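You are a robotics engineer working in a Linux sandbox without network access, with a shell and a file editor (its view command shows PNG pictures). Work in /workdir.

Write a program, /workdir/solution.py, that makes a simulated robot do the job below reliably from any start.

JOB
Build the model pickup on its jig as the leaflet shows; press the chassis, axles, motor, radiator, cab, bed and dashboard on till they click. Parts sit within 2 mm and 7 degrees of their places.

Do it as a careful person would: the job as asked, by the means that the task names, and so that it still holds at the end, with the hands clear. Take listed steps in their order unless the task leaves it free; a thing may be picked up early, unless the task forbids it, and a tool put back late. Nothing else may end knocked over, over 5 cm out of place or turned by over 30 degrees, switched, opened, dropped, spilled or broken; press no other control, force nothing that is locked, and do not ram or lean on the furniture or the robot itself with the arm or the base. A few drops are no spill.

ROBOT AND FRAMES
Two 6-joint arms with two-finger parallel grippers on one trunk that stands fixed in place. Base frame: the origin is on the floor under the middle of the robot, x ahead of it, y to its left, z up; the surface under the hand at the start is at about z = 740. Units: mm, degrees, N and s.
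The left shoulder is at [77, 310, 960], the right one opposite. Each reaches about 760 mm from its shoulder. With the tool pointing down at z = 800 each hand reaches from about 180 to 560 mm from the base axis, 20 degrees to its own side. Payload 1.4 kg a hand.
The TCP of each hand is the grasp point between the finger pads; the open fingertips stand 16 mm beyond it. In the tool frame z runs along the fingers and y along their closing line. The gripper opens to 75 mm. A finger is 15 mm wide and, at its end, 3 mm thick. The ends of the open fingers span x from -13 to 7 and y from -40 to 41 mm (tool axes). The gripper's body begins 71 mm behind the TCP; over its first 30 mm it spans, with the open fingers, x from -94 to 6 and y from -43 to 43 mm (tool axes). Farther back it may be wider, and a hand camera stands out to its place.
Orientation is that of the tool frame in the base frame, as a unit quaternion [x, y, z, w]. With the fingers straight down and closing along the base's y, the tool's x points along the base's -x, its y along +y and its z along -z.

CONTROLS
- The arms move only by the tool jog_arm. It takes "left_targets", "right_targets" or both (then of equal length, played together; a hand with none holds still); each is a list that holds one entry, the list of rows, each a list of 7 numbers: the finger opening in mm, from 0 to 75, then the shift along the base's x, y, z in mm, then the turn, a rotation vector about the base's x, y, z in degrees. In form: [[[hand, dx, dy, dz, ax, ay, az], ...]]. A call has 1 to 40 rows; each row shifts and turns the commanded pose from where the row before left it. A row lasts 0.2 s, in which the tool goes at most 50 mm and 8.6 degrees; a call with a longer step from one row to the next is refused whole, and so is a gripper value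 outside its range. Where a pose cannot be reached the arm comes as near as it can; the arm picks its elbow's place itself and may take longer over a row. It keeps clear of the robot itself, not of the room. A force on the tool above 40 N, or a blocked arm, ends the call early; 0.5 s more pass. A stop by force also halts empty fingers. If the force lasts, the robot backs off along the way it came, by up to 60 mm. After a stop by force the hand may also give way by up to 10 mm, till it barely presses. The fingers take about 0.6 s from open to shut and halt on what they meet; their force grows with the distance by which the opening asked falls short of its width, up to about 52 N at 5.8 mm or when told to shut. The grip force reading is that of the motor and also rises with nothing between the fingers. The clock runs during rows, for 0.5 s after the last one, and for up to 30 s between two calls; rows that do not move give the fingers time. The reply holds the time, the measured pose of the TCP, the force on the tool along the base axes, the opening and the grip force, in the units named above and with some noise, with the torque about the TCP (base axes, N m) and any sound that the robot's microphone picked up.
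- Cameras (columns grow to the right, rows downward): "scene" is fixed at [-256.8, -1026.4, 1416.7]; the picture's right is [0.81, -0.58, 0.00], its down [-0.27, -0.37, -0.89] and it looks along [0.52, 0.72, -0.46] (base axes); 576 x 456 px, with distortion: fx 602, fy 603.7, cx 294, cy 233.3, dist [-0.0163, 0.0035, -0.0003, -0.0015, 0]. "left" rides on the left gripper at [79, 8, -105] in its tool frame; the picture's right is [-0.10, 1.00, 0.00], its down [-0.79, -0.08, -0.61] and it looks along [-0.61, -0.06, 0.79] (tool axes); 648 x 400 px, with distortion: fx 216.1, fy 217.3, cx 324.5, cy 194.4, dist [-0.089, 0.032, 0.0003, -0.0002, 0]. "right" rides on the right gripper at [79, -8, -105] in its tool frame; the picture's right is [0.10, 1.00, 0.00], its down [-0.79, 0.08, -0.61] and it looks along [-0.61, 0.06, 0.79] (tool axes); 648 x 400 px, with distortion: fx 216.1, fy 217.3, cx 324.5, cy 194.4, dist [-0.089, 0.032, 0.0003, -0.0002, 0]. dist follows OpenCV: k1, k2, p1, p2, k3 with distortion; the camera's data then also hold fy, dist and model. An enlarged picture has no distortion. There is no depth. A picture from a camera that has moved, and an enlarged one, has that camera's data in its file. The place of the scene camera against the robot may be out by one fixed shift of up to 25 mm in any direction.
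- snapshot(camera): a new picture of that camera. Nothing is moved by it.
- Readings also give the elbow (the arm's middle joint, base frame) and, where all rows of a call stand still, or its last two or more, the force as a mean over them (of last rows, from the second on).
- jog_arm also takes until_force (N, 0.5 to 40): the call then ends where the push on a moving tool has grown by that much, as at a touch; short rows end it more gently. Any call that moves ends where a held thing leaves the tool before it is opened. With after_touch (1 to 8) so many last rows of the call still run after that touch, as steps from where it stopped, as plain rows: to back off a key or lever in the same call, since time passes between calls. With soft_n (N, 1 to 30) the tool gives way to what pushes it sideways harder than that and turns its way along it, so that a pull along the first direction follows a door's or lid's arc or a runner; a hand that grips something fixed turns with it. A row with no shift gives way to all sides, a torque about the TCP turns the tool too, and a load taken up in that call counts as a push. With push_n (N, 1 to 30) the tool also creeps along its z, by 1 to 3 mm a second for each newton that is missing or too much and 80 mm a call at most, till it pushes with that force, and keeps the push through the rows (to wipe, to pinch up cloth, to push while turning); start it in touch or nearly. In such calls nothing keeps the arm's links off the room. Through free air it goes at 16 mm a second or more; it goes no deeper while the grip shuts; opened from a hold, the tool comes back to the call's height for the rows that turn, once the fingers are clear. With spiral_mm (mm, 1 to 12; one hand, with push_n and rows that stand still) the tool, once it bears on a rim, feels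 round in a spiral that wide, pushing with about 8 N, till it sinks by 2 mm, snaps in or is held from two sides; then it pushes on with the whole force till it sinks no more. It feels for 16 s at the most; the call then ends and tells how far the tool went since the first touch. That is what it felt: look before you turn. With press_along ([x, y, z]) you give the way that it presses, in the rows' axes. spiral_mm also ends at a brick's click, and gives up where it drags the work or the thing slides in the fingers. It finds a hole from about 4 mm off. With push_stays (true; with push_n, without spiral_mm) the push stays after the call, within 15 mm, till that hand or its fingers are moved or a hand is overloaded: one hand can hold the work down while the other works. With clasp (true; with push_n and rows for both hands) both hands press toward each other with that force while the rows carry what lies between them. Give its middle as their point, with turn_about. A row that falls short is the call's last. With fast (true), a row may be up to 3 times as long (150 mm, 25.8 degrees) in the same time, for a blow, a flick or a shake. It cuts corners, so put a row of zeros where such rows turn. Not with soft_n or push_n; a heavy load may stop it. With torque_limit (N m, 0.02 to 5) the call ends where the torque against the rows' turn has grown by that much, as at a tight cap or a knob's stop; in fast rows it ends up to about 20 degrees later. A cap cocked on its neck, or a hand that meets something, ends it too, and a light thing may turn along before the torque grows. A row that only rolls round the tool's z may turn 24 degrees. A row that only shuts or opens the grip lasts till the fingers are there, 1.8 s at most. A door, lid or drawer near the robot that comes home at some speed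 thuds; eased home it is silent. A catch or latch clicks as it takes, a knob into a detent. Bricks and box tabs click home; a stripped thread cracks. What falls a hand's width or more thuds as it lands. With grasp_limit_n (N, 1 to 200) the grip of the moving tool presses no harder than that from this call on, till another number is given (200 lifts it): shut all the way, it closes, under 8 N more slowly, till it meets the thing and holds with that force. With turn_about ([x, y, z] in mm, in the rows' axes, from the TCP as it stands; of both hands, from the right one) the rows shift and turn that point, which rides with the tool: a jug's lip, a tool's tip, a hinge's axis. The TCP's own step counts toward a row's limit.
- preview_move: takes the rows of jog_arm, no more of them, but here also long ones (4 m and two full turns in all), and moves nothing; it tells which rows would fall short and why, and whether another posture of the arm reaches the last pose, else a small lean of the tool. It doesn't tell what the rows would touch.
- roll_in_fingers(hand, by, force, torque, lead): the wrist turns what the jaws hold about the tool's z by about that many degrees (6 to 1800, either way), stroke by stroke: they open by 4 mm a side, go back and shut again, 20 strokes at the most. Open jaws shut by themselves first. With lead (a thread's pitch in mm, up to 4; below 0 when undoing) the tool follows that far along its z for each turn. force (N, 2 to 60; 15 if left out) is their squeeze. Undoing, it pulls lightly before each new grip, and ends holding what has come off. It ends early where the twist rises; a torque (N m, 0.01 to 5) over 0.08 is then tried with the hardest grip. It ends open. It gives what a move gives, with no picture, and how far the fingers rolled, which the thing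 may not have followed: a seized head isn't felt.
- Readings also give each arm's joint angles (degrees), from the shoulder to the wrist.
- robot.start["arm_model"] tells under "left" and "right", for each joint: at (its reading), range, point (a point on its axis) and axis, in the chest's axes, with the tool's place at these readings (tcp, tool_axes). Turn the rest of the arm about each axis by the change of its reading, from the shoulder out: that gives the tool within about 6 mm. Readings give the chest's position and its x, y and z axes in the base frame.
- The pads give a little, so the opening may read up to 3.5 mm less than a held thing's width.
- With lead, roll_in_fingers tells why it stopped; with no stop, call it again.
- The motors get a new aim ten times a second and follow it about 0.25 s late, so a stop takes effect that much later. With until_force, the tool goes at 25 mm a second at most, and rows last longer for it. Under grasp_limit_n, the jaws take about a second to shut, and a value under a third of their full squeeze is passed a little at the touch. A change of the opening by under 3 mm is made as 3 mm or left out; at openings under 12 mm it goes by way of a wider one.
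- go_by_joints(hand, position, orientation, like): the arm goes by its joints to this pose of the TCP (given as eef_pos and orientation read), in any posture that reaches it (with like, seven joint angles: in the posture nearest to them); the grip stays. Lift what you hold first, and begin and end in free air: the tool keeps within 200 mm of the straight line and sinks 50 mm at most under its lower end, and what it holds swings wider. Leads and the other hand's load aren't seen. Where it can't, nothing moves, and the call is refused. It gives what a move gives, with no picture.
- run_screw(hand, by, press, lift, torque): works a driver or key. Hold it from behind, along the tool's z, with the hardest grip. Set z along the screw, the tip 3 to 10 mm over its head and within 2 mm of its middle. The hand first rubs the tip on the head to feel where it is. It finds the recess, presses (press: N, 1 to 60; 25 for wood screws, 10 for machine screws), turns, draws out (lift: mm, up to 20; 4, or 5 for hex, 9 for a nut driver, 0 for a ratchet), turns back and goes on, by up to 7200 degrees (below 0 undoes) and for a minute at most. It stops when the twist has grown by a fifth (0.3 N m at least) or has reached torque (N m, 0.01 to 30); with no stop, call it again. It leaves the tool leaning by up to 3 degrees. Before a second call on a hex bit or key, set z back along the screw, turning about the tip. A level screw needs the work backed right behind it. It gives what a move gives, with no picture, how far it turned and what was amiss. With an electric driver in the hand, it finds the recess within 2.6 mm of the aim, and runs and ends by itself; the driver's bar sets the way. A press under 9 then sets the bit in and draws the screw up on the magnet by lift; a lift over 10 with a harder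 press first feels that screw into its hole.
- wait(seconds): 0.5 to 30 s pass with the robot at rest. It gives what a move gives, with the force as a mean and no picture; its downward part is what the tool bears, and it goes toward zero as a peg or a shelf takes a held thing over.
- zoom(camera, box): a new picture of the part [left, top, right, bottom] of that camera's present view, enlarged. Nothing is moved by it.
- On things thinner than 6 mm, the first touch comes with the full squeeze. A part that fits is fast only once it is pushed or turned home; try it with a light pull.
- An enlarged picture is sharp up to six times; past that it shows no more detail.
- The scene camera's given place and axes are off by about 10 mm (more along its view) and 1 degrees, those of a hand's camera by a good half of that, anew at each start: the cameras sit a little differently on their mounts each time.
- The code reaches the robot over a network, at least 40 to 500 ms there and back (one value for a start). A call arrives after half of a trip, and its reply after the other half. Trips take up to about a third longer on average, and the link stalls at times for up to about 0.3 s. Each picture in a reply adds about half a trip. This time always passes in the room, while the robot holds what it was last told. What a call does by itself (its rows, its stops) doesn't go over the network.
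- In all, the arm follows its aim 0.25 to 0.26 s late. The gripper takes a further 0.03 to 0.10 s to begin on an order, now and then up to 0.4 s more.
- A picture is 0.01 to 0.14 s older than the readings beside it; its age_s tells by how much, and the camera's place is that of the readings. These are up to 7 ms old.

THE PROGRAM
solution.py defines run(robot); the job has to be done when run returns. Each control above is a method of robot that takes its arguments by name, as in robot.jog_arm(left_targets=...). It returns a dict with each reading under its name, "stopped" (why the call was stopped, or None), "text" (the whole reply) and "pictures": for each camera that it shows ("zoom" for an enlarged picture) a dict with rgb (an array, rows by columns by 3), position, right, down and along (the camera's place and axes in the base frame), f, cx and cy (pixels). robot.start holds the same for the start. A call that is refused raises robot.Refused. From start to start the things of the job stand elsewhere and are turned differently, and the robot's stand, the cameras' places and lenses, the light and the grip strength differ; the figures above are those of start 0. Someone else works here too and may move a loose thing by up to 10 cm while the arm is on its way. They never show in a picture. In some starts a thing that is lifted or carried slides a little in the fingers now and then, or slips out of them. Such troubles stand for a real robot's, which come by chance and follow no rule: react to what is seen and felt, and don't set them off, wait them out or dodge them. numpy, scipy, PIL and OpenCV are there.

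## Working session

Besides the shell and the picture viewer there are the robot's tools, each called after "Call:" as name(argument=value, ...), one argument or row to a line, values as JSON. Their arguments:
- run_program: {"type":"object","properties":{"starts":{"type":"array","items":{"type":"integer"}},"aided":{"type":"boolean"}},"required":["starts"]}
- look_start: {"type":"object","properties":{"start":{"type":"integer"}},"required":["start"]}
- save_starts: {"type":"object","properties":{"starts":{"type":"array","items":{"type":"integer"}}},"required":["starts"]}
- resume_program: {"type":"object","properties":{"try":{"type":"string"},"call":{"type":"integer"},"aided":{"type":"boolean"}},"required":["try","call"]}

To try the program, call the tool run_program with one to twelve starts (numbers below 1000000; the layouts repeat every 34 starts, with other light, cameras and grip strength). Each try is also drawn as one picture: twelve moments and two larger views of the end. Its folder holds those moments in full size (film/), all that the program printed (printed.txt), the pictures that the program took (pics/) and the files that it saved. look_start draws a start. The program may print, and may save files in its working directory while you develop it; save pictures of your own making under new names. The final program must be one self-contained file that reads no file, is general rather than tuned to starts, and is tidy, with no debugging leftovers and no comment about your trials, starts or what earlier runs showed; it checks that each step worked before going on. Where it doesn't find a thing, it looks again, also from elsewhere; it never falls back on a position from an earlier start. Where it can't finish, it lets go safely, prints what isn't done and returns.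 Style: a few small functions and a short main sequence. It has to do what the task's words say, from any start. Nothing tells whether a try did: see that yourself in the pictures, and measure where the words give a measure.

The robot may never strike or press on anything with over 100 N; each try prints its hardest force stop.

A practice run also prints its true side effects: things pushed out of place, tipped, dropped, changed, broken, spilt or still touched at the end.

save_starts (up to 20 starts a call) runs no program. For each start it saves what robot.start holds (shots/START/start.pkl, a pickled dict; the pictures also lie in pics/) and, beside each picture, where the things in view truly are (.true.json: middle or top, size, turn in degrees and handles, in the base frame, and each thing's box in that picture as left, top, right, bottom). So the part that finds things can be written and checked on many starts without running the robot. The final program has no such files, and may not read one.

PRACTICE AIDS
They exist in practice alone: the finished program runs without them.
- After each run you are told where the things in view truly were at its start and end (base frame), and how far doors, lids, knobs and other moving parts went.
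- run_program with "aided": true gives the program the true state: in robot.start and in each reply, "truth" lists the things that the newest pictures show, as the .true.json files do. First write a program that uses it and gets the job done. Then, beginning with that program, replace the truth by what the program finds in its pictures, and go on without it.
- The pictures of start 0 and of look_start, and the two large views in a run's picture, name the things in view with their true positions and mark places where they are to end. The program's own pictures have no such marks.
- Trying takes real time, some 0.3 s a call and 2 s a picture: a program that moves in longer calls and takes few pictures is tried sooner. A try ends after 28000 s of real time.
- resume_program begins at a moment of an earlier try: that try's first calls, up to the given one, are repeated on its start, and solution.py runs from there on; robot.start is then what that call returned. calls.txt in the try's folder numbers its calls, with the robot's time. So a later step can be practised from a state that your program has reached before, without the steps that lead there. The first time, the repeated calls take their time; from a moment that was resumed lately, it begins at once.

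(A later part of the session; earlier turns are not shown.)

```bash
cd /workdir && wc -l src/*.py dev/*.py && cat build.py
```

```text
   127 src/01_geometry.py
   170 src/02_views.py
   184 src/03_shapes.py
   120 src/04_parts.py
   247 src/05_arm.py
   104 src/06_fitting.py
    89 src/07_kinds.py
   146 src/08_bench.py
   252 src/09_finding.py
    54 src/10_survey.py
   153 src/11_planning.py
   157 src/12_handling.py
     6 dev/an1.py
     7 dev/an2.py
    32 dev/an3.py
    94 dev/base.py
    24 dev/cal2.py
    24 dev/cal3.py
    29 dev/cal4.py
    18 dev/calclose.py
    56 dev/calfit.py
    25 dev/cam.py
    85 dev/common.py
    17 dev/det.py
    15 dev/det2.py
    16 dev/fitall.py
    12 dev/fr.py
    14 dev/fr2.py
    18 dev/fr3.py
    14 dev/fr4.py
    70 dev/grid.py
    15 dev/hand.py
     7 dev/hand2.py
    18 dev/inv.py
    13 dev/leaf.py
    21 dev/plan.py
    13 dev/plan2.py
    10 dev/plan3.py
    20 dev/sets.py
     6 dev/show.py
    45 dev/tune.py
    57 dev/v.py
    28 dev/x1.py
    11 dev/x10.py
    11 dev/x11.py
    16 dev/x12.py
    12 dev/x13.py
    46 dev/x2.py
    22 dev/x3.py
    19 dev/x4.py
     6 dev/x5.py
    23 dev/x6.py
    21 dev/x7.py
    14 dev/x8.py
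    25 dev/x9.py
  2858 total
import glob,sys
src=''.join(open(f).read() for f in sorted(glob.glob('/workdir/src/*.py')))
extra=''.join('\n\n'+open(f).read() for f in sys.argv[1:])
open('/workdir/solution.py','w').write(src+extra)
open('/workdir/lib.py','w').write(src)
```

```bash
cd /workdir && cat src/01_geometry.py src/02_views.py src/03_shapes.py src/04_parts.py
```

```text
"""Builds the model pickup on its jig.

The world frame is that of the cutting mat: the origin lies in the middle of its near edge, x points
away from the robot, y to the left, z up from its top. The mat's grid tells where a hand's camera
truly is, and shape models of the parts, fitted to the edges in the pictures, tell where the parts are.
Lengths are in mm, angles in degrees.
"""
import itertools
from dataclasses import dataclass, field
from functools import cached_property, lru_cache

import cv2
import numpy as np
from scipy.optimize import milp
from scipy.spatial import ConvexHull, cKDTree
from scipy.spatial.transform import Rotation

cv2.setNumThreads(1)
norm = np.linalg.norm
X, Y, Z = np.eye(3)


# ---------------------------------------------------------------- poses

def turn(vector):
    """Rotation matrix of a rotation vector."""
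    return Rotation.from_rotvec(np.radians(np.array(vector, float))).as_matrix()


def turn_of(matrix):
    """Rotation vector of a rotation matrix or of a pose."""
    return np.degrees(Rotation.from_matrix(matrix[..., :3, :3]).as_rotvec())


def pose(place=(0, 0, 0), rotation=np.eye(3)):
    place, rotation = np.asarray(place, float), np.asarray(rotation)
    out = np.zeros(np.broadcast_shapes(place.shape[:-1], rotation.shape[:-2]) + (4, 4))
    out[..., :3, :3], out[..., :3, 3], out[..., 3, 3] = rotation, place, 1
    return out


def spin(axis, angle, place=(0, 0, 0)):
    """Pose at a place, turned about the x, y or z axis (0, 1, 2); takes arrays of angles."""
    angle = np.radians(angle)
    out = np.zeros(np.shape(angle) + (3, 3))
    i, j = (axis + 1) % 3, (axis + 2) % 3
    out[..., axis, axis] = 1
    out[..., i, i] = out[..., j, j] = np.cos(angle)
    out[..., j, i], out[..., i, j] = np.sin(angle), -np.sin(angle)
    return pose(place, out)


def inv(frame):
    back = np.swapaxes(frame[..., :3, :3], -1, -2)
    return pose(-(back @ frame[..., :3, 3:])[..., 0], back)


def apply(frame, points):
    return np.asarray(points, float) @ np.swapaxes(frame[..., :3, :3], -1, -2) + (
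        frame[..., None, :3, 3] if frame.ndim > 2 else frame[:3, 3])


def moved(frame, step):
    """The pose shifted by step[:3] and turned about its own origin by step[3:], in the outer axes."""
    step = np.asarray(step, float)
    rotation = frame[..., :3, :3] if step.shape[-1] == 3 else turn(step[..., 3:]) @ frame[..., :3, :3]
    return pose(frame[..., :3, 3] + step[..., :3], rotation)


def step_to(start, goal):
    """The step that moves one pose to another."""
    rotation = goal[..., :3, :3] @ np.swapaxes(start[..., :3, :3], -1, -2)
    return np.concatenate([goal[..., :3, 3] - start[..., :3, 3], turn_of(rotation)], -1)


def unit(vector):
    return vector / np.maximum(norm(vector, axis=-1, keepdims=True), 1e-9)


def tool_down(place, yaw=0, lean=0, sideways=0):
    """Tool pose with the fingers down; a positive lean swings them ahead, away from the camera."""
    return spin(2, yaw, place) @ spin(1, -np.asarray(lean)) @ spin(0, sideways) @ spin(1, 180)


# ---------------------------------------------------------------- arm kinematics (side: 1 right, -1 left)

JOINT_LOW = np.array([-148, -88, 2, -88, 2, -118.0])
JOINT_HIGH = np.array([173, 118, 175, 88, 178, 118.0])
STRETCHED = 22
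TCP_FROM_WRIST = np.array([44.2, 0, 166.2])


def shoulder(side):
    return np.array([60, -300 * side, 960.1])


def links(side, q):
    """Frames of the six joints and of the tool in the robot's base frame."""
    q = np.moveaxis(np.asarray(q, float), -1, 0)
    steps = [spin(2, side * q[0], shoulder(side)), spin(1, q[1], (20, 0, 0)), spin(1, q[2], (0, 0, 264)),
             spin(1, q[3], (-60, 0, 245)), spin(0, side * (q[4] - 90), (0, 0, 74)), spin(2, side * q[5]),
             pose(TCP_FROM_WRIST)]
    return list(itertools.accumulate(steps, np.matmul))


def joints_for(side, tool):
    """Joint angles for tool poses in the base frame; beyond its reach the elbow is at its stop."""
    wrist = tool[..., :3, 3] - tool[..., :3, :3] @ TCP_FROM_WRIST - shoulder(side)
    heading = np.arctan2(wrist[..., 1], wrist[..., 0])
    local = spin(2, -np.degrees(heading)) @ tool
    x, z = local[..., :3, 0], local[..., :3, 2]
    pitch = np.arctan2(z[..., 0], z[..., 2]) % (2 * np.pi)
    out = np.hypot(wrist[..., 0], wrist[..., 1]) - 20 - 74 * np.sin(pitch)
    up = wrist[..., 2] - 74 * np.cos(pitch)
    upper, fore, crank = 264.0, np.hypot(60, 245), np.arctan2(60, 245)
    cosine = (out ** 2 + up ** 2 - upper ** 2 - fore ** 2) / (2 * upper * fore)
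    bend = np.where(cosine < 1, np.arccos(np.clip(cosine, -1, 1)), -crank)
    lift = np.arctan2(out, up) - np.arctan2(fore * np.sin(bend), upper + fore * np.cos(bend))
    level = np.stack([np.cos(pitch), 0 * pitch, -np.sin(pitch)], -1)
    roll = np.arctan2((x * np.cross(z, level)).sum(-1), (x * level).sum(-1))
    return np.degrees(np.stack([side * heading, lift, bend + crank, pitch - lift - bend - crank,
                                np.pi / 2 - side * np.arcsin(np.clip(z[..., 1], -1, 1)), side * roll], -1))


def joint_margin(q):
    """How far the joints are from their stops and the arm from being stretched out."""
    return np.minimum(np.minimum(q - JOINT_LOW, JOINT_HIGH - q).min(-1), q[..., 2] - STRETCHED)


# ---------------------------------------------------------------- pictures and the mat's grid

MAT_DEPTH, MAT_HALF_WIDTH, MAT_THICKNESS, MAT_HEIGHT, GRID, TABLE_RIM = 540, 360, 6, 746, 20, 28


class View:
    """A picture with its lens and the camera's pose in the world."""

    def __init__(self, picture, camera):
        self.rgb, self.camera = picture["rgb"], camera
        self.focal = np.array([picture["f"], picture.get("fy", picture["f"])])
        self.centre = np.array([picture["cx"], picture["cy"]])
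        self.dist = np.array(picture.get("dist", np.zeros(5)), float)
        self.size = np.array(self.rgb.shape[1::-1])

    @property
    def lens(self):
        return np.array([[self.focal[0], 0, self.centre[0]], [0, self.focal[1], self.centre[1]], [0, 0, 1]])

    def straightened(self):
        """The view without the lens's distortion, with a mask of what the hand leaves to be seen."""
        view = View({"rgb": cv2.undistort(self.rgb, self.lens, self.dist), "f": self.focal[0], "fy": self.focal[1],
                     "cx": self.centre[0], "cy": self.centre[1]}, self.camera)
        view.mat, view.shown = self.mat, np.ones(self.rgb.shape[:2], np.uint8)
        for shape, frame in self.hand:
            for solid in shape.solids:
                corners = apply(frame, solid.corners)
                if (apply(inv(self.camera), corners)[:, 2] > 5).all():
                    cv2.fillConvexPoly(view.shown, cv2.convexHull(view.pixels(corners).astype(np.int32)), 0)
        return view

    def pixels(self, points):
        """Where world points lie in the picture."""
        local = (points - self.camera[:3, 3]) @ self.camera[:3, :3]
        flat = local[..., :2] / np.maximum(local[..., 2:], 1e-3)
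        if self.dist.any():
            k1, k2, p1, p2, k3 = self.dist
            x, y = flat[..., 0], flat[..., 1]
            r = np.minimum(x * x + y * y, 6)
            flat = flat * (1 + r * (k1 + r * (k2 + r * k3)))[..., None] + np.stack(
                [2 * p1 * x * y + p2 * (r + 2 * x * x), p1 * (r + 2 * y * y) + 2 * p2 * x * y], -1)
        return flat * self.focal + self.centre

    def rays(self, pixels):
        """Directions of pixels in the camera's axes."""
        flat = cv2.undistortPointsIter(np.array(pixels, float).reshape(-1, 1, 2), self.lens, self.dist, None, None,
                                       (cv2.TERM_CRITERIA_COUNT, 12, 0))[:, 0]
        return np.c_[flat, np.ones(len(flat))]

    def inside(self, pixels, border=1):
        return ((pixels >= border) & (pixels <= self.size - 1 - border)).all(-1)


def sample(image, pixels):
    """The image's values at pixels given as an array of rows by columns by 2."""
    return cv2.remap(image, pixels.astype(np.float32), None, cv2.INTER_LINEAR, borderMode=cv2.BORDER_REPLICATE)


def is_purple(rgb):
    red, green, blue = np.moveaxis(cv2.GaussianBlur(rgb.astype(np.float32), (0, 0), 1.0) + 4, -1, 0)
    return (blue > 1.2 * green) & (red > 0.93 * green) & (blue > 1.03 * red)


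def mat_colour(rgb, otherwise):
    """The logarithm of the mat's colour in a picture, if enough of it shows."""
    purple = rgb[is_purple(rgb)]
    return np.median(np.log(purple.astype(np.float32) + 4), 0) if len(purple) > 5000 else otherwise


def grid_points(rgb):
    """Points on the thin bright lines of the mat, strongest first, and the lines' directions."""
    grey = np.log(cv2.GaussianBlur(rgb.astype(np.float32) @ np.float32([0.35, 0.5, 0.15]), (0, 0), 1.1) + 10)
    gx, gy = cv2.Sobel(grey, -1, 1, 0, ksize=1) / 2, cv2.Sobel(grey, -1, 0, 1, ksize=1) / 2
    xx, yy = cv2.Sobel(grey, -1, 2, 0, ksize=1), cv2.Sobel(grey, -1, 0, 2, ksize=1)
    xy = cv2.Sobel(gx, -1, 0, 1, ksize=1) / 2
    ridge = np.maximum(np.hypot((xx - yy) / 2, xy) - (xx + yy) / 2, 0)
    on_mat = cv2.erode(is_purple(rgb).astype(np.uint8), np.ones((5, 5), np.uint8)) > 0
    y, x = np.nonzero(on_mat & (ridge > 0.004))
    angle = np.arctan2(*(cv2.GaussianBlur(-m * ridge, (0, 0), 1.5)[y, x] for m in (2 * xy, xx - yy))) / 2
    across = np.c_[np.cos(angle), np.sin(angle)]
    offset = across * ((gx[y, x] * across[:, 0] + gy[y, x] * across[:, 1]) / ridge[y, x])[:, None]
    keep = np.flatnonzero(abs(offset).max(1, initial=0) < 0.55)
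    keep = keep[np.argsort(-ridge[y, x][keep])[:4000]]
    return (np.c_[x, y] + offset)[keep], across[keep, ::-1] * [-1, 1]


def on_mat_plane(camera, rays):
    ways = rays @ camera[:3, :3].T
    depth = -camera[2, 3] / np.minimum(ways[:, 2], -1e-3)
    return camera[:3, 3] + ways * depth[:, None], ways, depth


def lines_of_patch(points, axis, middle):
    """For a small patch of roughly placed grid points: the line of each, and whether it lies on it."""
    warps = np.outer(np.exp(1j * np.radians(np.arange(-8, 9, 2))), np.arange(0.86, 1.15, 0.035)).ravel()
    warped = ((points[:, :2] - middle[:2]) @ [1, 1j])[:, None] * warps
    cells = np.zeros(len(points))
    for k, values in enumerate((warped.real, warped.imag)):
        values = values[axis == k] / GRID
        phases = np.exp(2j * np.pi * values).mean(0)
        best = abs(phases).argmax()
        cells[axis == k] = values[:, best] - np.angle(phases[best]) / (2 * np.pi) + np.round(middle[k] / GRID)
    return np.round(cells) * GRID, abs(cells - np.round(cells)) < 0.15


def grow_grid_fit(view, rays, axis, lines, used, doubt):
    """Fits the camera's pose to a patch of the grid, then to ever more of it."""
    camera, rows = view.camera, np.arange(len(rays))
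    prior = 30 * np.diag(1 / np.r_[30, 30, doubt[0], [doubt[1]] * 3] ** 2)
    width, spread = 2.0, None
    for round_ in range(14):
        points, ways, depth = on_mat_plane(camera, rays)
        slope = np.eye(3)[axis]
        slope[:, 2] = -ways[rows, axis] / ways[:, 2]
        jacobian = np.c_[slope, np.radians(np.cross(points - camera[:3, 3], slope))]
        noise = 0.5 * depth / view.focal[0] * norm(slope, axis=1)
        if round_ > 1:
            lines = np.round(points[rows, axis] / GRID) * GRID
            unsure = 6 * np.sqrt(((jacobian @ spread) * jacobian).sum(1))
            used, width = unsure < 3, np.hypot(unsure, 1.5 * noise)
        error = points[rows, axis] - lines
        weight = used / (noise * (1 + (error / width) ** 2)) ** 2
        spread = np.linalg.inv(jacobian.T @ (jacobian * weight[:, None]) + prior)
        camera = moved(camera, -spread @ (jacobian.T @ (weight * error) + prior @ step_to(view.camera, camera)))
    return np.mean(abs(error) < np.minimum(2 * noise + 0.3, 2)), camera, 9 * spread


def camera_from_grid(view, doubt):
    """The camera's pose (up to whole cells) and its covariance, or None if too little grid shows."""
    pixels, along = grid_points(view.rgb)
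    if len(pixels) < 200:
        return None
    rays = view.rays(pixels)
    points, ways, depth = on_mat_plane(view.camera, rays)
    run = abs(on_mat_plane(view.camera, view.rays(pixels + along))[0] - points)[:, :2]
    keep = (run.min(1) < 0.4 * run.max(1)) & (depth < 600) & (unit(ways)[:, 2] < -0.3)
    rays, points, axis = rays[keep], points[keep], run[keep].argmin(1)
    if len(rays) < 150:
        return None
    near = norm(points - view.camera[:3, 3], axis=1) ** -3
    best = (0.0, None, None)
    for middle in points[np.random.default_rng(0).choice(len(points), 8, p=near / near.sum())]:
        patch = norm(points - middle, axis=1) < 50
        if np.bincount(axis[patch], minlength=2).min() >= 30 and best[0] < 0.8:
            lines, used = np.zeros(len(rays)), patch.copy()
            lines[patch], used[patch] = lines_of_patch(points[patch], axis[patch], middle)
            best = max(best, grow_grid_fit(view, rays, axis, lines, used, doubt), key=lambda fit: fit[0])
    if best[0] < 0.6:
        return None
    camera = best[1]
    camera[:2, 3] -= np.round((camera[:2, 3] - view.camera[:2, 3]) / GRID) * GRID
    return camera, best[2]


def cells_off(view):
    """By how many mm (whole cells) the mat's outline lies off its place in this view, or None."""
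    reach = 14
    xs = np.arange(-reach * GRID, MAT_DEPTH + reach * GRID, GRID) + GRID / 2
    ys = np.arange(-MAT_HALF_WIDTH - reach * GRID, MAT_HALF_WIDTH + reach * GRID, GRID) + GRID / 2
    pixels = view.pixels(np.stack(np.meshgrid(xs, ys, 0.0, indexing="ij"), -1)[:, :, 0])
    red, green, blue = np.moveaxis(sample(view.rgb, pixels).astype(float), -1, 0)
    purple = sample(is_purple(view.rgb).astype(np.float32), pixels) > 0.5
    wood = (red > 1.15 * blue) & (green > 1.05 * blue) & (red > 60)
    votes = (view.inside(pixels) * (1.0 * purple - wood)).astype(np.float32)
    outline = np.ones((MAT_DEPTH // GRID, 2 * MAT_HALF_WIDTH // GRID), np.float32)
    score = cv2.matchTemplate(votes, outline, cv2.TM_CCORR)
    second, first = np.sort(score.ravel())[-2:]
    return (np.array(np.unravel_index(score.argmax(), score.shape)) - reach) * GRID if first - second > 2.5 else None


# ---------------------------------------------------------------- shapes made of convex pieces

class Solid:
    """A convex piece of one colour."""

    def __init__(self, corners, colour):
        corners = np.array(corners, float).reshape(-1, 3)
        self.hull, self.colour, self.corners = ConvexHull(corners), colour, corners
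        self.planes = np.unique(self.hull.equations.round(4) + 0.0, axis=0)
        self.middle = (corners.min(0) + corners.max(0)) / 2
        self.half = np.ptp(corners, axis=0) / 2

    def depth(self, points):
        """How far points lie outside (below zero: inside)."""
        return (points @ self.planes[:, :3].T + self.planes[:, 3]).max(-1)

    def edges(self, spacing):
        """Points along its edges, each with the length it stands for, its direction and its two faces' normals."""
        found = []
        for facet, neighbours in enumerate(self.hull.neighbors):
< truncated lines 320-324 >
...             length = norm(end - start)
                    count = int(length / spacing) + 1
                    along = unit(np.cross(first, second))
                    found += [np.r_[start + (end - start) * (i + 0.5) / count, length / count, along, first, second]
                              for i in range(count)]
        return np.array(found)

    def skin(self, spacing, rng):
        """Points spread evenly over its faces, with their normals."""
        a, b, c = np.moveaxis(self.corners[self.hull.simplices], 1, 0)
        areas = np.cumsum(norm(np.cross(b - a, c - a), axis=1) / 2)
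        facet = np.searchsorted(areas, np.arange(rng.uniform() * spacing ** 2, areas[-1], spacing ** 2))
        u, v = (np.outer(np.arange(len(facet)), [0.7548777, 0.5698403]) % 1).T[:, :, None]
        u, v = np.where(u + v > 1, 1 - u, u), np.where(u + v > 1, 1 - v, v)
        return np.c_[a[facet] + u * (b - a)[facet] + v * (c - a)[facet], self.hull.equations[facet, :3]]

    def blocks(self, points, rays):
        """Whether it lies on the rays that run from the points to points + rays."""
        height = points @ self.planes[:, :3].T + self.planes[:, 3] + 0.05
        rate = rays @ self.planes[:, :3].T
        crossing = -height / np.where(abs(rate) < 1e-9, 1e-9, rate)
        entering = rate <= -1e-9
        return np.where(entering, crossing, 0).max(1).clip(0) < np.where(entering, 1, crossing).min(1).clip(None, 1)


class Shape:
    """A rigid thing: points on its edges and on its skin, in its own frame."""

    def __init__(self, *groups):
        self.solids = [solid for group in groups for solid in group]
        self.corners = np.vstack([solid.corners for solid in self.solids])
        self.middles = np.array([solid.middle for solid in self.solids])
        self.halves = np.array([solid.half for solid in self.solids])
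        self.middle = (self.corners.min(0) + self.corners.max(0)) / 2
        self.radius = norm(self.corners - self.middle, axis=1).max()

    def depth(self, points, reach, solids=None):
        """How far points lie outside of it (or of some of its pieces), up to the reach."""
        depth = np.full(len(points), float(reach))
        for solid in self.solids if solids is None else solids:
            near = np.flatnonzero((abs(points - solid.middle) < solid.half + reach).all(1))
            depth[near] = np.minimum(depth[near], solid.depth(points[near]))
        return depth

    @cached_property
    def edges(self):
        """Edge points on the outside: place (3), length, direction (3), two normals (6), and whether it is a crease."""
        found = []
        for solid in self.solids:
            edges = solid.edges(1.5 if self.radius < 60 else 2.5)
            place, along, first, second = edges[:, :3], edges[:, 4:7], edges[:, 7:10], edges[:, 10:13]
            shown, seam = np.zeros((2, len(edges)), bool)
            alike = [other for other in self.solids if other is not solid and other.colour == solid.colour]
            for normal, onward in ((first, np.cross(along, first)), (second, np.cross(second, along))):
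                bare = self.depth(place + 0.03 * normal - 0.1 * onward, 1) > 0
                beyond = place + 0.3 * onward
                seam |= bare & (self.depth(beyond - 0.2 * normal, 1, alike) < 0) & (self.depth(beyond + 0.2 * normal, 1) > 0)
                shown |= bare
            found.append(np.c_[edges, (first * second).sum(1) < 0.75][shown & ~seam])
        return np.vstack(found)

    @cached_property
    def skin(self):
        """Points on the outside: place (3), normal (3), the area each stands for, and its colour."""
        rng, spacing = np.random.default_rng(0), 2.0 if self.radius < 60 else 3.0
        points = np.vstack([np.c_[skin, np.tile((spacing ** 2, solid.colour), (len(skin), 1))]
                            for solid in self.solids for skin in [solid.skin(spacing, rng)]])
        return points[self.depth(points[:, :3] + 0.03 * points[:, 3:6], 1) > 0]

    @cached_property
    def cloud(self):
        """Points on the outside for checks of room; large things get fewer of them."""
        return self.skin[::8, :3] if self.radius > 200 else np.r_[self.skin[:, :3], self.edges[self.edges[:, 13] > 0, :3]]

    @cached_property
    def outline(self):
        """The corners of its convex hull."""
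        return self.corners[ConvexHull(self.corners).vertices]

    def hides(self, points, eye):
        """Which points it hides from an eye, all in its own frame."""
        rays = eye - points
        ways, hidden = unit(rays), np.zeros(len(points), bool)
        ahead = ways @ self.middles.T - (ways * points).sum(1)[:, None]
        apart = (self.middles ** 2).sum(1) - 2 * points @ self.middles.T + (points ** 2).sum(1)[:, None]
        near = apart - np.maximum(ahead, 0) ** 2 < (self.halves ** 2).sum(1)
        for k in np.flatnonzero(near.any(0)):
            tried = np.flatnonzero(near[:, k] & ~hidden)
            hidden[tried] = self.solids[k].blocks(points[tried], rays[tried])
        return hidden

    def seen_edges(self, eye, every=1):
        """The creases and outlines that show from an eye in its own frame."""
        edges = self.edges[::every]
        rays = eye - edges[:, :3]
        first, second = (rays * edges[:, 7:10]).sum(1) > 0, (rays * edges[:, 10:13]).sum(1) > 0
        edges = edges[np.where(edges[:, 13] > 0, first | second, first != second)]
        return edges[~self.hides(edges[:, :3] + 0.03 * (edges[:, 7:10] + edges[:, 10:13]), eye)]

    def seen_skin(self, eye, every=1):
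        skin = self.skin[::every]
        skin = skin[((eye - skin[:, :3]) * skin[:, 3:6]).sum(1) > 0]
        return skin[~self.hides(skin[:, :3], eye)]


BLACK, WHITE, CHROME, GREY, RED, YELLOW, TAN, WOOD, BLUE, GLASS = range(10)


def box(xs, ys, zs, colour):
    return [Solid(list(itertools.product(xs, ys, zs)), colour)]


def prism(outline, axis, ends, colour):
    """An outline in the plane of the other two axes, drawn out along an axis."""
    return [Solid([np.insert(np.array(outline, float), axis, end, 1) for end in ends], colour)]


def rounded(xs, ys, radii):
    """Outline of a rectangle with round corners: one radius, or one for the low and one for the high x."""
    return [(x + r * sx * (np.cos(a) - 1), y + r * sy * (np.sin(a) - 1)) for x, sx, r in zip(xs, (-1, 1), np.ones(2) * radii)
            for y, sy in zip(ys, (-1, 1)) for a in np.radians([0, 30, 60, 90])]


def cushion(xs, ys, zs, radius, frame, colour):
    """A box with all edges rounded."""
    rings = [np.insert(rounded(np.add(xs, (cut, -cut)), np.add(ys, (cut, -cut)), radius - cut), 2, z + way * rise, 1)
             for z, way in zip(zs, (1, -1)) for cut, rise in radius * np.array([(0, 1), (0.13, 0.5), (0.5, 0.13), (1, 0)])]
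    return [Solid(apply(frame, np.unique(np.vstack(rings).round(6), axis=0)), colour)]


def ring(middle, axis, radius, sides):
    across = unit(np.cross(axis, X if abs(axis[0]) < 0.9 else Y))
    angles = np.linspace(0, 2 * np.pi, sides, endpoint=False)[:, None]
    return middle + radius * (1 + 3.3 / sides ** 2) * (np.cos(angles) * across + np.sin(angles) * np.cross(axis, across))


def lathe(place, axis, profile, colour, sides=12):
    """A body of revolution; its profile lists (height, radius)."""
    return [Solid([ring(place + height * axis, axis, radius, sides) for height, radius in profile], colour)]


def tube(path, radius, colour):
    path = np.array(path, float)
    ways = unit(np.diff(path, axis=0))
    rings = [ring(point, way, radius, 12) for point, way in zip(path, unit(np.r_[ways[:1], ways] + np.r_[ways, ways[-1:]]))]
    return [Solid(pair, colour) for pair in zip(rings, rings[1:])]


def arch(half_width, foot, top, bend):
    """Path of a hoop in the plane x = 0."""
    side = [(0, half_width, foot)] + [(0, half_width + bend * (np.cos(a) - 1), top + bend * (np.sin(a) - 1))
                                      for a in np.radians([0, 22.5, 45, 67.5, 90])]
    return np.r_[side, np.multiply(side, (1, -1, 1))[::-1]]


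def pegs(height, colour, *places):
    """Tapered pegs; each place is (x, y, radius)."""
    return [solid for x, y, r in places for solid in lathe((x, y, height), Z, [(0, r), (4, r), (6, r - 0.9)], colour)]


# ---------------------------------------------------------------- the kit (x ahead, y left, z up from the foot)

def jig_shape():
    return Shape(box((-99.6, 99.6), (-34.8, 34.8), (0, 10), BLUE), box((33.5, 56.9), (-19.8, 19.8), (10, 32.1), BLUE),
                 box((-56.9, -33.2), (-19.8, 19.8), (10, 32.1), BLUE), pegs(32.1, GREY, (45.2, 0, 2.8), (-44.8, 0, 2.1)),
                 prism([(74, 13), (74, -13), (94.2, 0)], 2, (10, 10 + 0.15), WHITE))


def chassis_shape():
    bars = [(-93.8, -81), (-63.2, -28.4), (2, 13.7), (29.4, 65), (74.4, 103.8)]
    studs = [(x, side * y, 2.4) for x, y in ((117, 12), (-117, 12), (98.1, 16), (-88, 16)) for side in (1, -1)]
    keys = [(81.1, 10, 2.9), (81.1, -10, 2), (59, 0, 2.9), (35, 0, 2), (7.9, 0, 2.9), (-34.1, 0, 2), (-56.5, 0, 2.9), (-102, 0, 2)]
    return Shape(prism(rounded((-123, -97.8), (-21.8, 21.8), (3, 0)), 2, (0, 10), BLACK),
                 prism(rounded((110.3, 123), (-21.8, 21.8), (0, 3)), 2, (0, 10), BLACK),
                 *(box((-97.8, 110.3), ys, (0, 10), BLACK) for ys in ((-21.8, -14.2), (14.2, 21.8))),
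                 *(box(xs, (-14.2, 14.2), (0, 10), BLACK) for xs in bars), pegs(10, BLACK, *studs, *keys),
                 prism([(88, 8), (88, -8), (103.7, 0)], 2, (10, 10.15), WHITE))


def axle_shape():
    return Shape(box((-5.9, 5.9), (-33.7, 33.7), (0, 9.8), GREY),
                 *(lathe((0, 0, 5.2), way, [(33.7, 3), (48.1, 3), (50.1, 1.7)], CHROME) for way in (Y, -Y)))


def wheel_shape():
    tyre = [(-8, 19.5), (-6.6, 22), (-4.1, 23), (4.1, 23), (6.6, 22), (8, 19.5)]
    return Shape(lathe((0, 0, 0), Y, tyre, BLACK, 32), lathe((0, 0, 0), Y, [(-8 - 0.1, 18.5), (8 + 0.1, 18.5)], WHITE, 32),
                 lathe((0, 0, 0), Y, [(-8 - 0.2, 14.1), (8 + 0.2, 14.1)], CHROME, 32))


def motor_shape():
    block = [(side * y, z) for y, z in ((11.8, 8.9), (17.1, 15), (17.1, 24.1), (5.9, 27.2)) for side in (1, -1)]
    covers = [cushion((-18.9, 18.9), (-4.2, 4.2), (0, 3.7), 1.2, spin(0, -side * 26, (0, side * 12.5, 25.5)), CHROME) for side in (1, -1)]
    pipes = [tube([(x, side * 16, 20.5), (x - 0.3, side * 18.5, 18.9), (x - 0.6, side * 19.8, 16.5), (x - 3.2, side * 20.1, 8.2)], 1.8, CHROME)
             for x in np.arange(-1.5, 2) * 9 + 1.7 for side in (1, -1)]
    return Shape(box((-21.8, 21.8), (-11.6, 11.6), (0, 8.9), YELLOW), prism(block, 0, (-20.8, 20.8), YELLOW), *covers, *pipes,
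                 lathe((0, 0, 0), Z, [(32.3, 10), (36.4, 10), (38, 1)], CHROME, 24))


def radiator_shape():
    outline = [(side * y, z) for y, z in ((17.8, 8.2), (17.8, 30.9), (16.1, 35.3), (10.1, 38.5), (4, 40.3), (0, 40.8)) for side in (1, -1)]
    lamps = [lathe((0, side * 22.5, 27), X, [(-2.9, 2), (2, 4.5), (6.9, 5)], CHROME, 16) for side in (1, -1)]
    return Shape(box((-6.7, 6.7), (-17.7, 17.7), (0, 8.2), CHROME), prism(outline, 0, (-4.5, 4.6), CHROME), *lamps)


def cab_shape():
    return Shape(prism(rounded((14.8, 32.9), (-30, 30), (0, 4)), 2, (0, 28), RED),
                 prism(rounded((-32.9, -30.2), (-30, 30), (2.9, 0)), 2, (0, 28), RED),
                 *(box((-30.2, 14.8), ys, (0, 28), RED) for ys in ((-30, -26.9), (26.9, 30))),
                 box((-30.2, 14.8), (-26.9, 26.9), (0, 9.2), BLACK), pegs(28, RED, (24, 18, 2.8), (24, -18, 2)),
                 pegs(9.2, RED, *((x, y, r) for x, r in ((-9.6, 2.2), (-20.6, 1.7)) for y in (13.5, -13.5))))


def seat_shape():
    return Shape(cushion((-11.9, 11.9), (-10.8, 10.8), (0, 12.5), 1.5, pose(), TAN),
                 cushion((-3.4, 3.4), (-11.1, 11.1), (0, 24.1), 2.2, spin(1, -5.5, (-8.3, 0, 11)), TAN))


def dashboard_shape():
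    rim = [(0, 7 * np.cos(a), 7 * np.sin(a)) for a in np.radians(np.arange(0, 361, 22.5))]
    return Shape(prism(rounded((-8.8, 8.8), (-28.6, 28.6), 2.2), 2, (0, 10), RED), pegs(10, RED, (0.2, 18, 1.9), (0.2, -18, 2)),
                 tube(apply(spin(1, 14.8, (-15.5, 13, 9)), rim), 1.1, BLACK), tube([(-8.8, 13, 5), (-15.5, 13, 9)], 1.2, BLACK))


def windshield_shape():
    return Shape(box((-5.8, 5.8), (-26.6, 26.6), (0, 7.6), CHROME), tube(arch(24.8, 7.6, 29.6, 3.8), 1.5, CHROME),
                 box((-0.5, 0.5), (-23.5, 23.5), (7.6, 27.5), GLASS))


def bed_shape():
    return Shape(prism(rounded((27, 29.9), (-28, 28), (0, 2)), 2, (0, 26), RED),
                 prism(rounded((-29.9, -27), (-28, 28), (2, 0)), 2, (0, 26), RED),
                 *(box((-27, 27), ys, (11, 26), RED) for ys in ((-28, -25), (25, 28))),
                 box((-27, -16), (-28, 28), (0, 11), RED), box((-2, 27), (-28, 28), (0, 11), RED),
                 box((-27, 27), (-25, 25), (11, 16.2), WOOD),
                 pegs(16.2, RED, *((x, side * y, 2.4) for x, y in ((18, 15), (-11, 10)) for side in (1, -1))))


def tank_shape():
    return Shape(box((-8.5, 8.5), (-15.9, 15.9), (0, 7.5), BLACK),
                 lathe((0, 0, 17.5), Y, [(-19, 7), (-16.6, 10.3), (16.6, 10.3), (19, 7)], WHITE, 24),
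                 *(lathe((0, y, 17.5), Y, [(-1.2, 10.3 + 0.3), (1.2, 10.3 + 0.3)], BLACK, 24) for y in (-10, 10)),
                 lathe((0, 0, 0), Z, [(27, 2.4), (30.1, 2.4)], CHROME))


def roll_bar_shape():
    return Shape(box((-6.5, 6.5), (-22.6, 22.6), (0, 8), CHROME), tube(arch(20, 8, 43.2, 8.8), 2.7, CHROME),
                 *(lathe((0, y, 0), Z, [(8, 2.8), (12, 2.8)], CHROME) for y in (-20, 20)))


def bumper_shape():
    return Shape(prism(rounded((-5.8, 5.8), (-33, 33), 5), 2, (0, 11.4), CHROME),
                 *(lathe((6.5, y, 0), Z, [(1.4, 1), (2, 2.4), (15.2, 2.4), (16.4, 1)], CHROME) for y in (-20, 20)))


def rack_shape():
    return Shape(box((-87.1, 87.1), (-23.8, 23.8), (0, 12.2), WOOD))


def leaflet_shape():
    return Shape([Solid(apply(spin(1, 30), box((0, 3), (-210, 210), (6, 307), WHITE)[0].corners), WHITE)])


@lru_cache(None)
def jaws_shape(gap):
    """The jaws in the tool's frame. A finger's sections are: z, its back in x, and its inner and outer face in y."""
    sections = [(16, -7, 0, 2.8), (-13, -32, 0, 8), (-34, -57, 1.8, 17), (-50, -93, 3, 25), (-72, -96, 3, 26)]
    fingers = [Solid([(x, side * (gap / 2 + y), z) for z, back, *ys in pair for x in (back, 6) for y in ys], BLACK)
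               for side in (1, -1) for pair in zip(sections, sections[1:])]
    return Shape(fingers, box((-98, 8), (-47, 47), (-92, -62), BLACK))


@lru_cache(None)
def hand_shape(gap):
    """The jaws with their motor, the wrist, and the camera on its rod."""
    return Shape(jaws_shape(gap).solids, box((-89, -10), (-33, 33), (-168, -92), BLACK),
                 lathe((-44, 0, 0), Z, [(-215, 50), (-168, 50)], BLACK, 8), box((-10, 75), (-16, 16), (-131, -119), BLACK),
                 prism([(90, -108), (104, -126), (84, -143), (70, -122)], 1, (-30, 30), BLACK))
```

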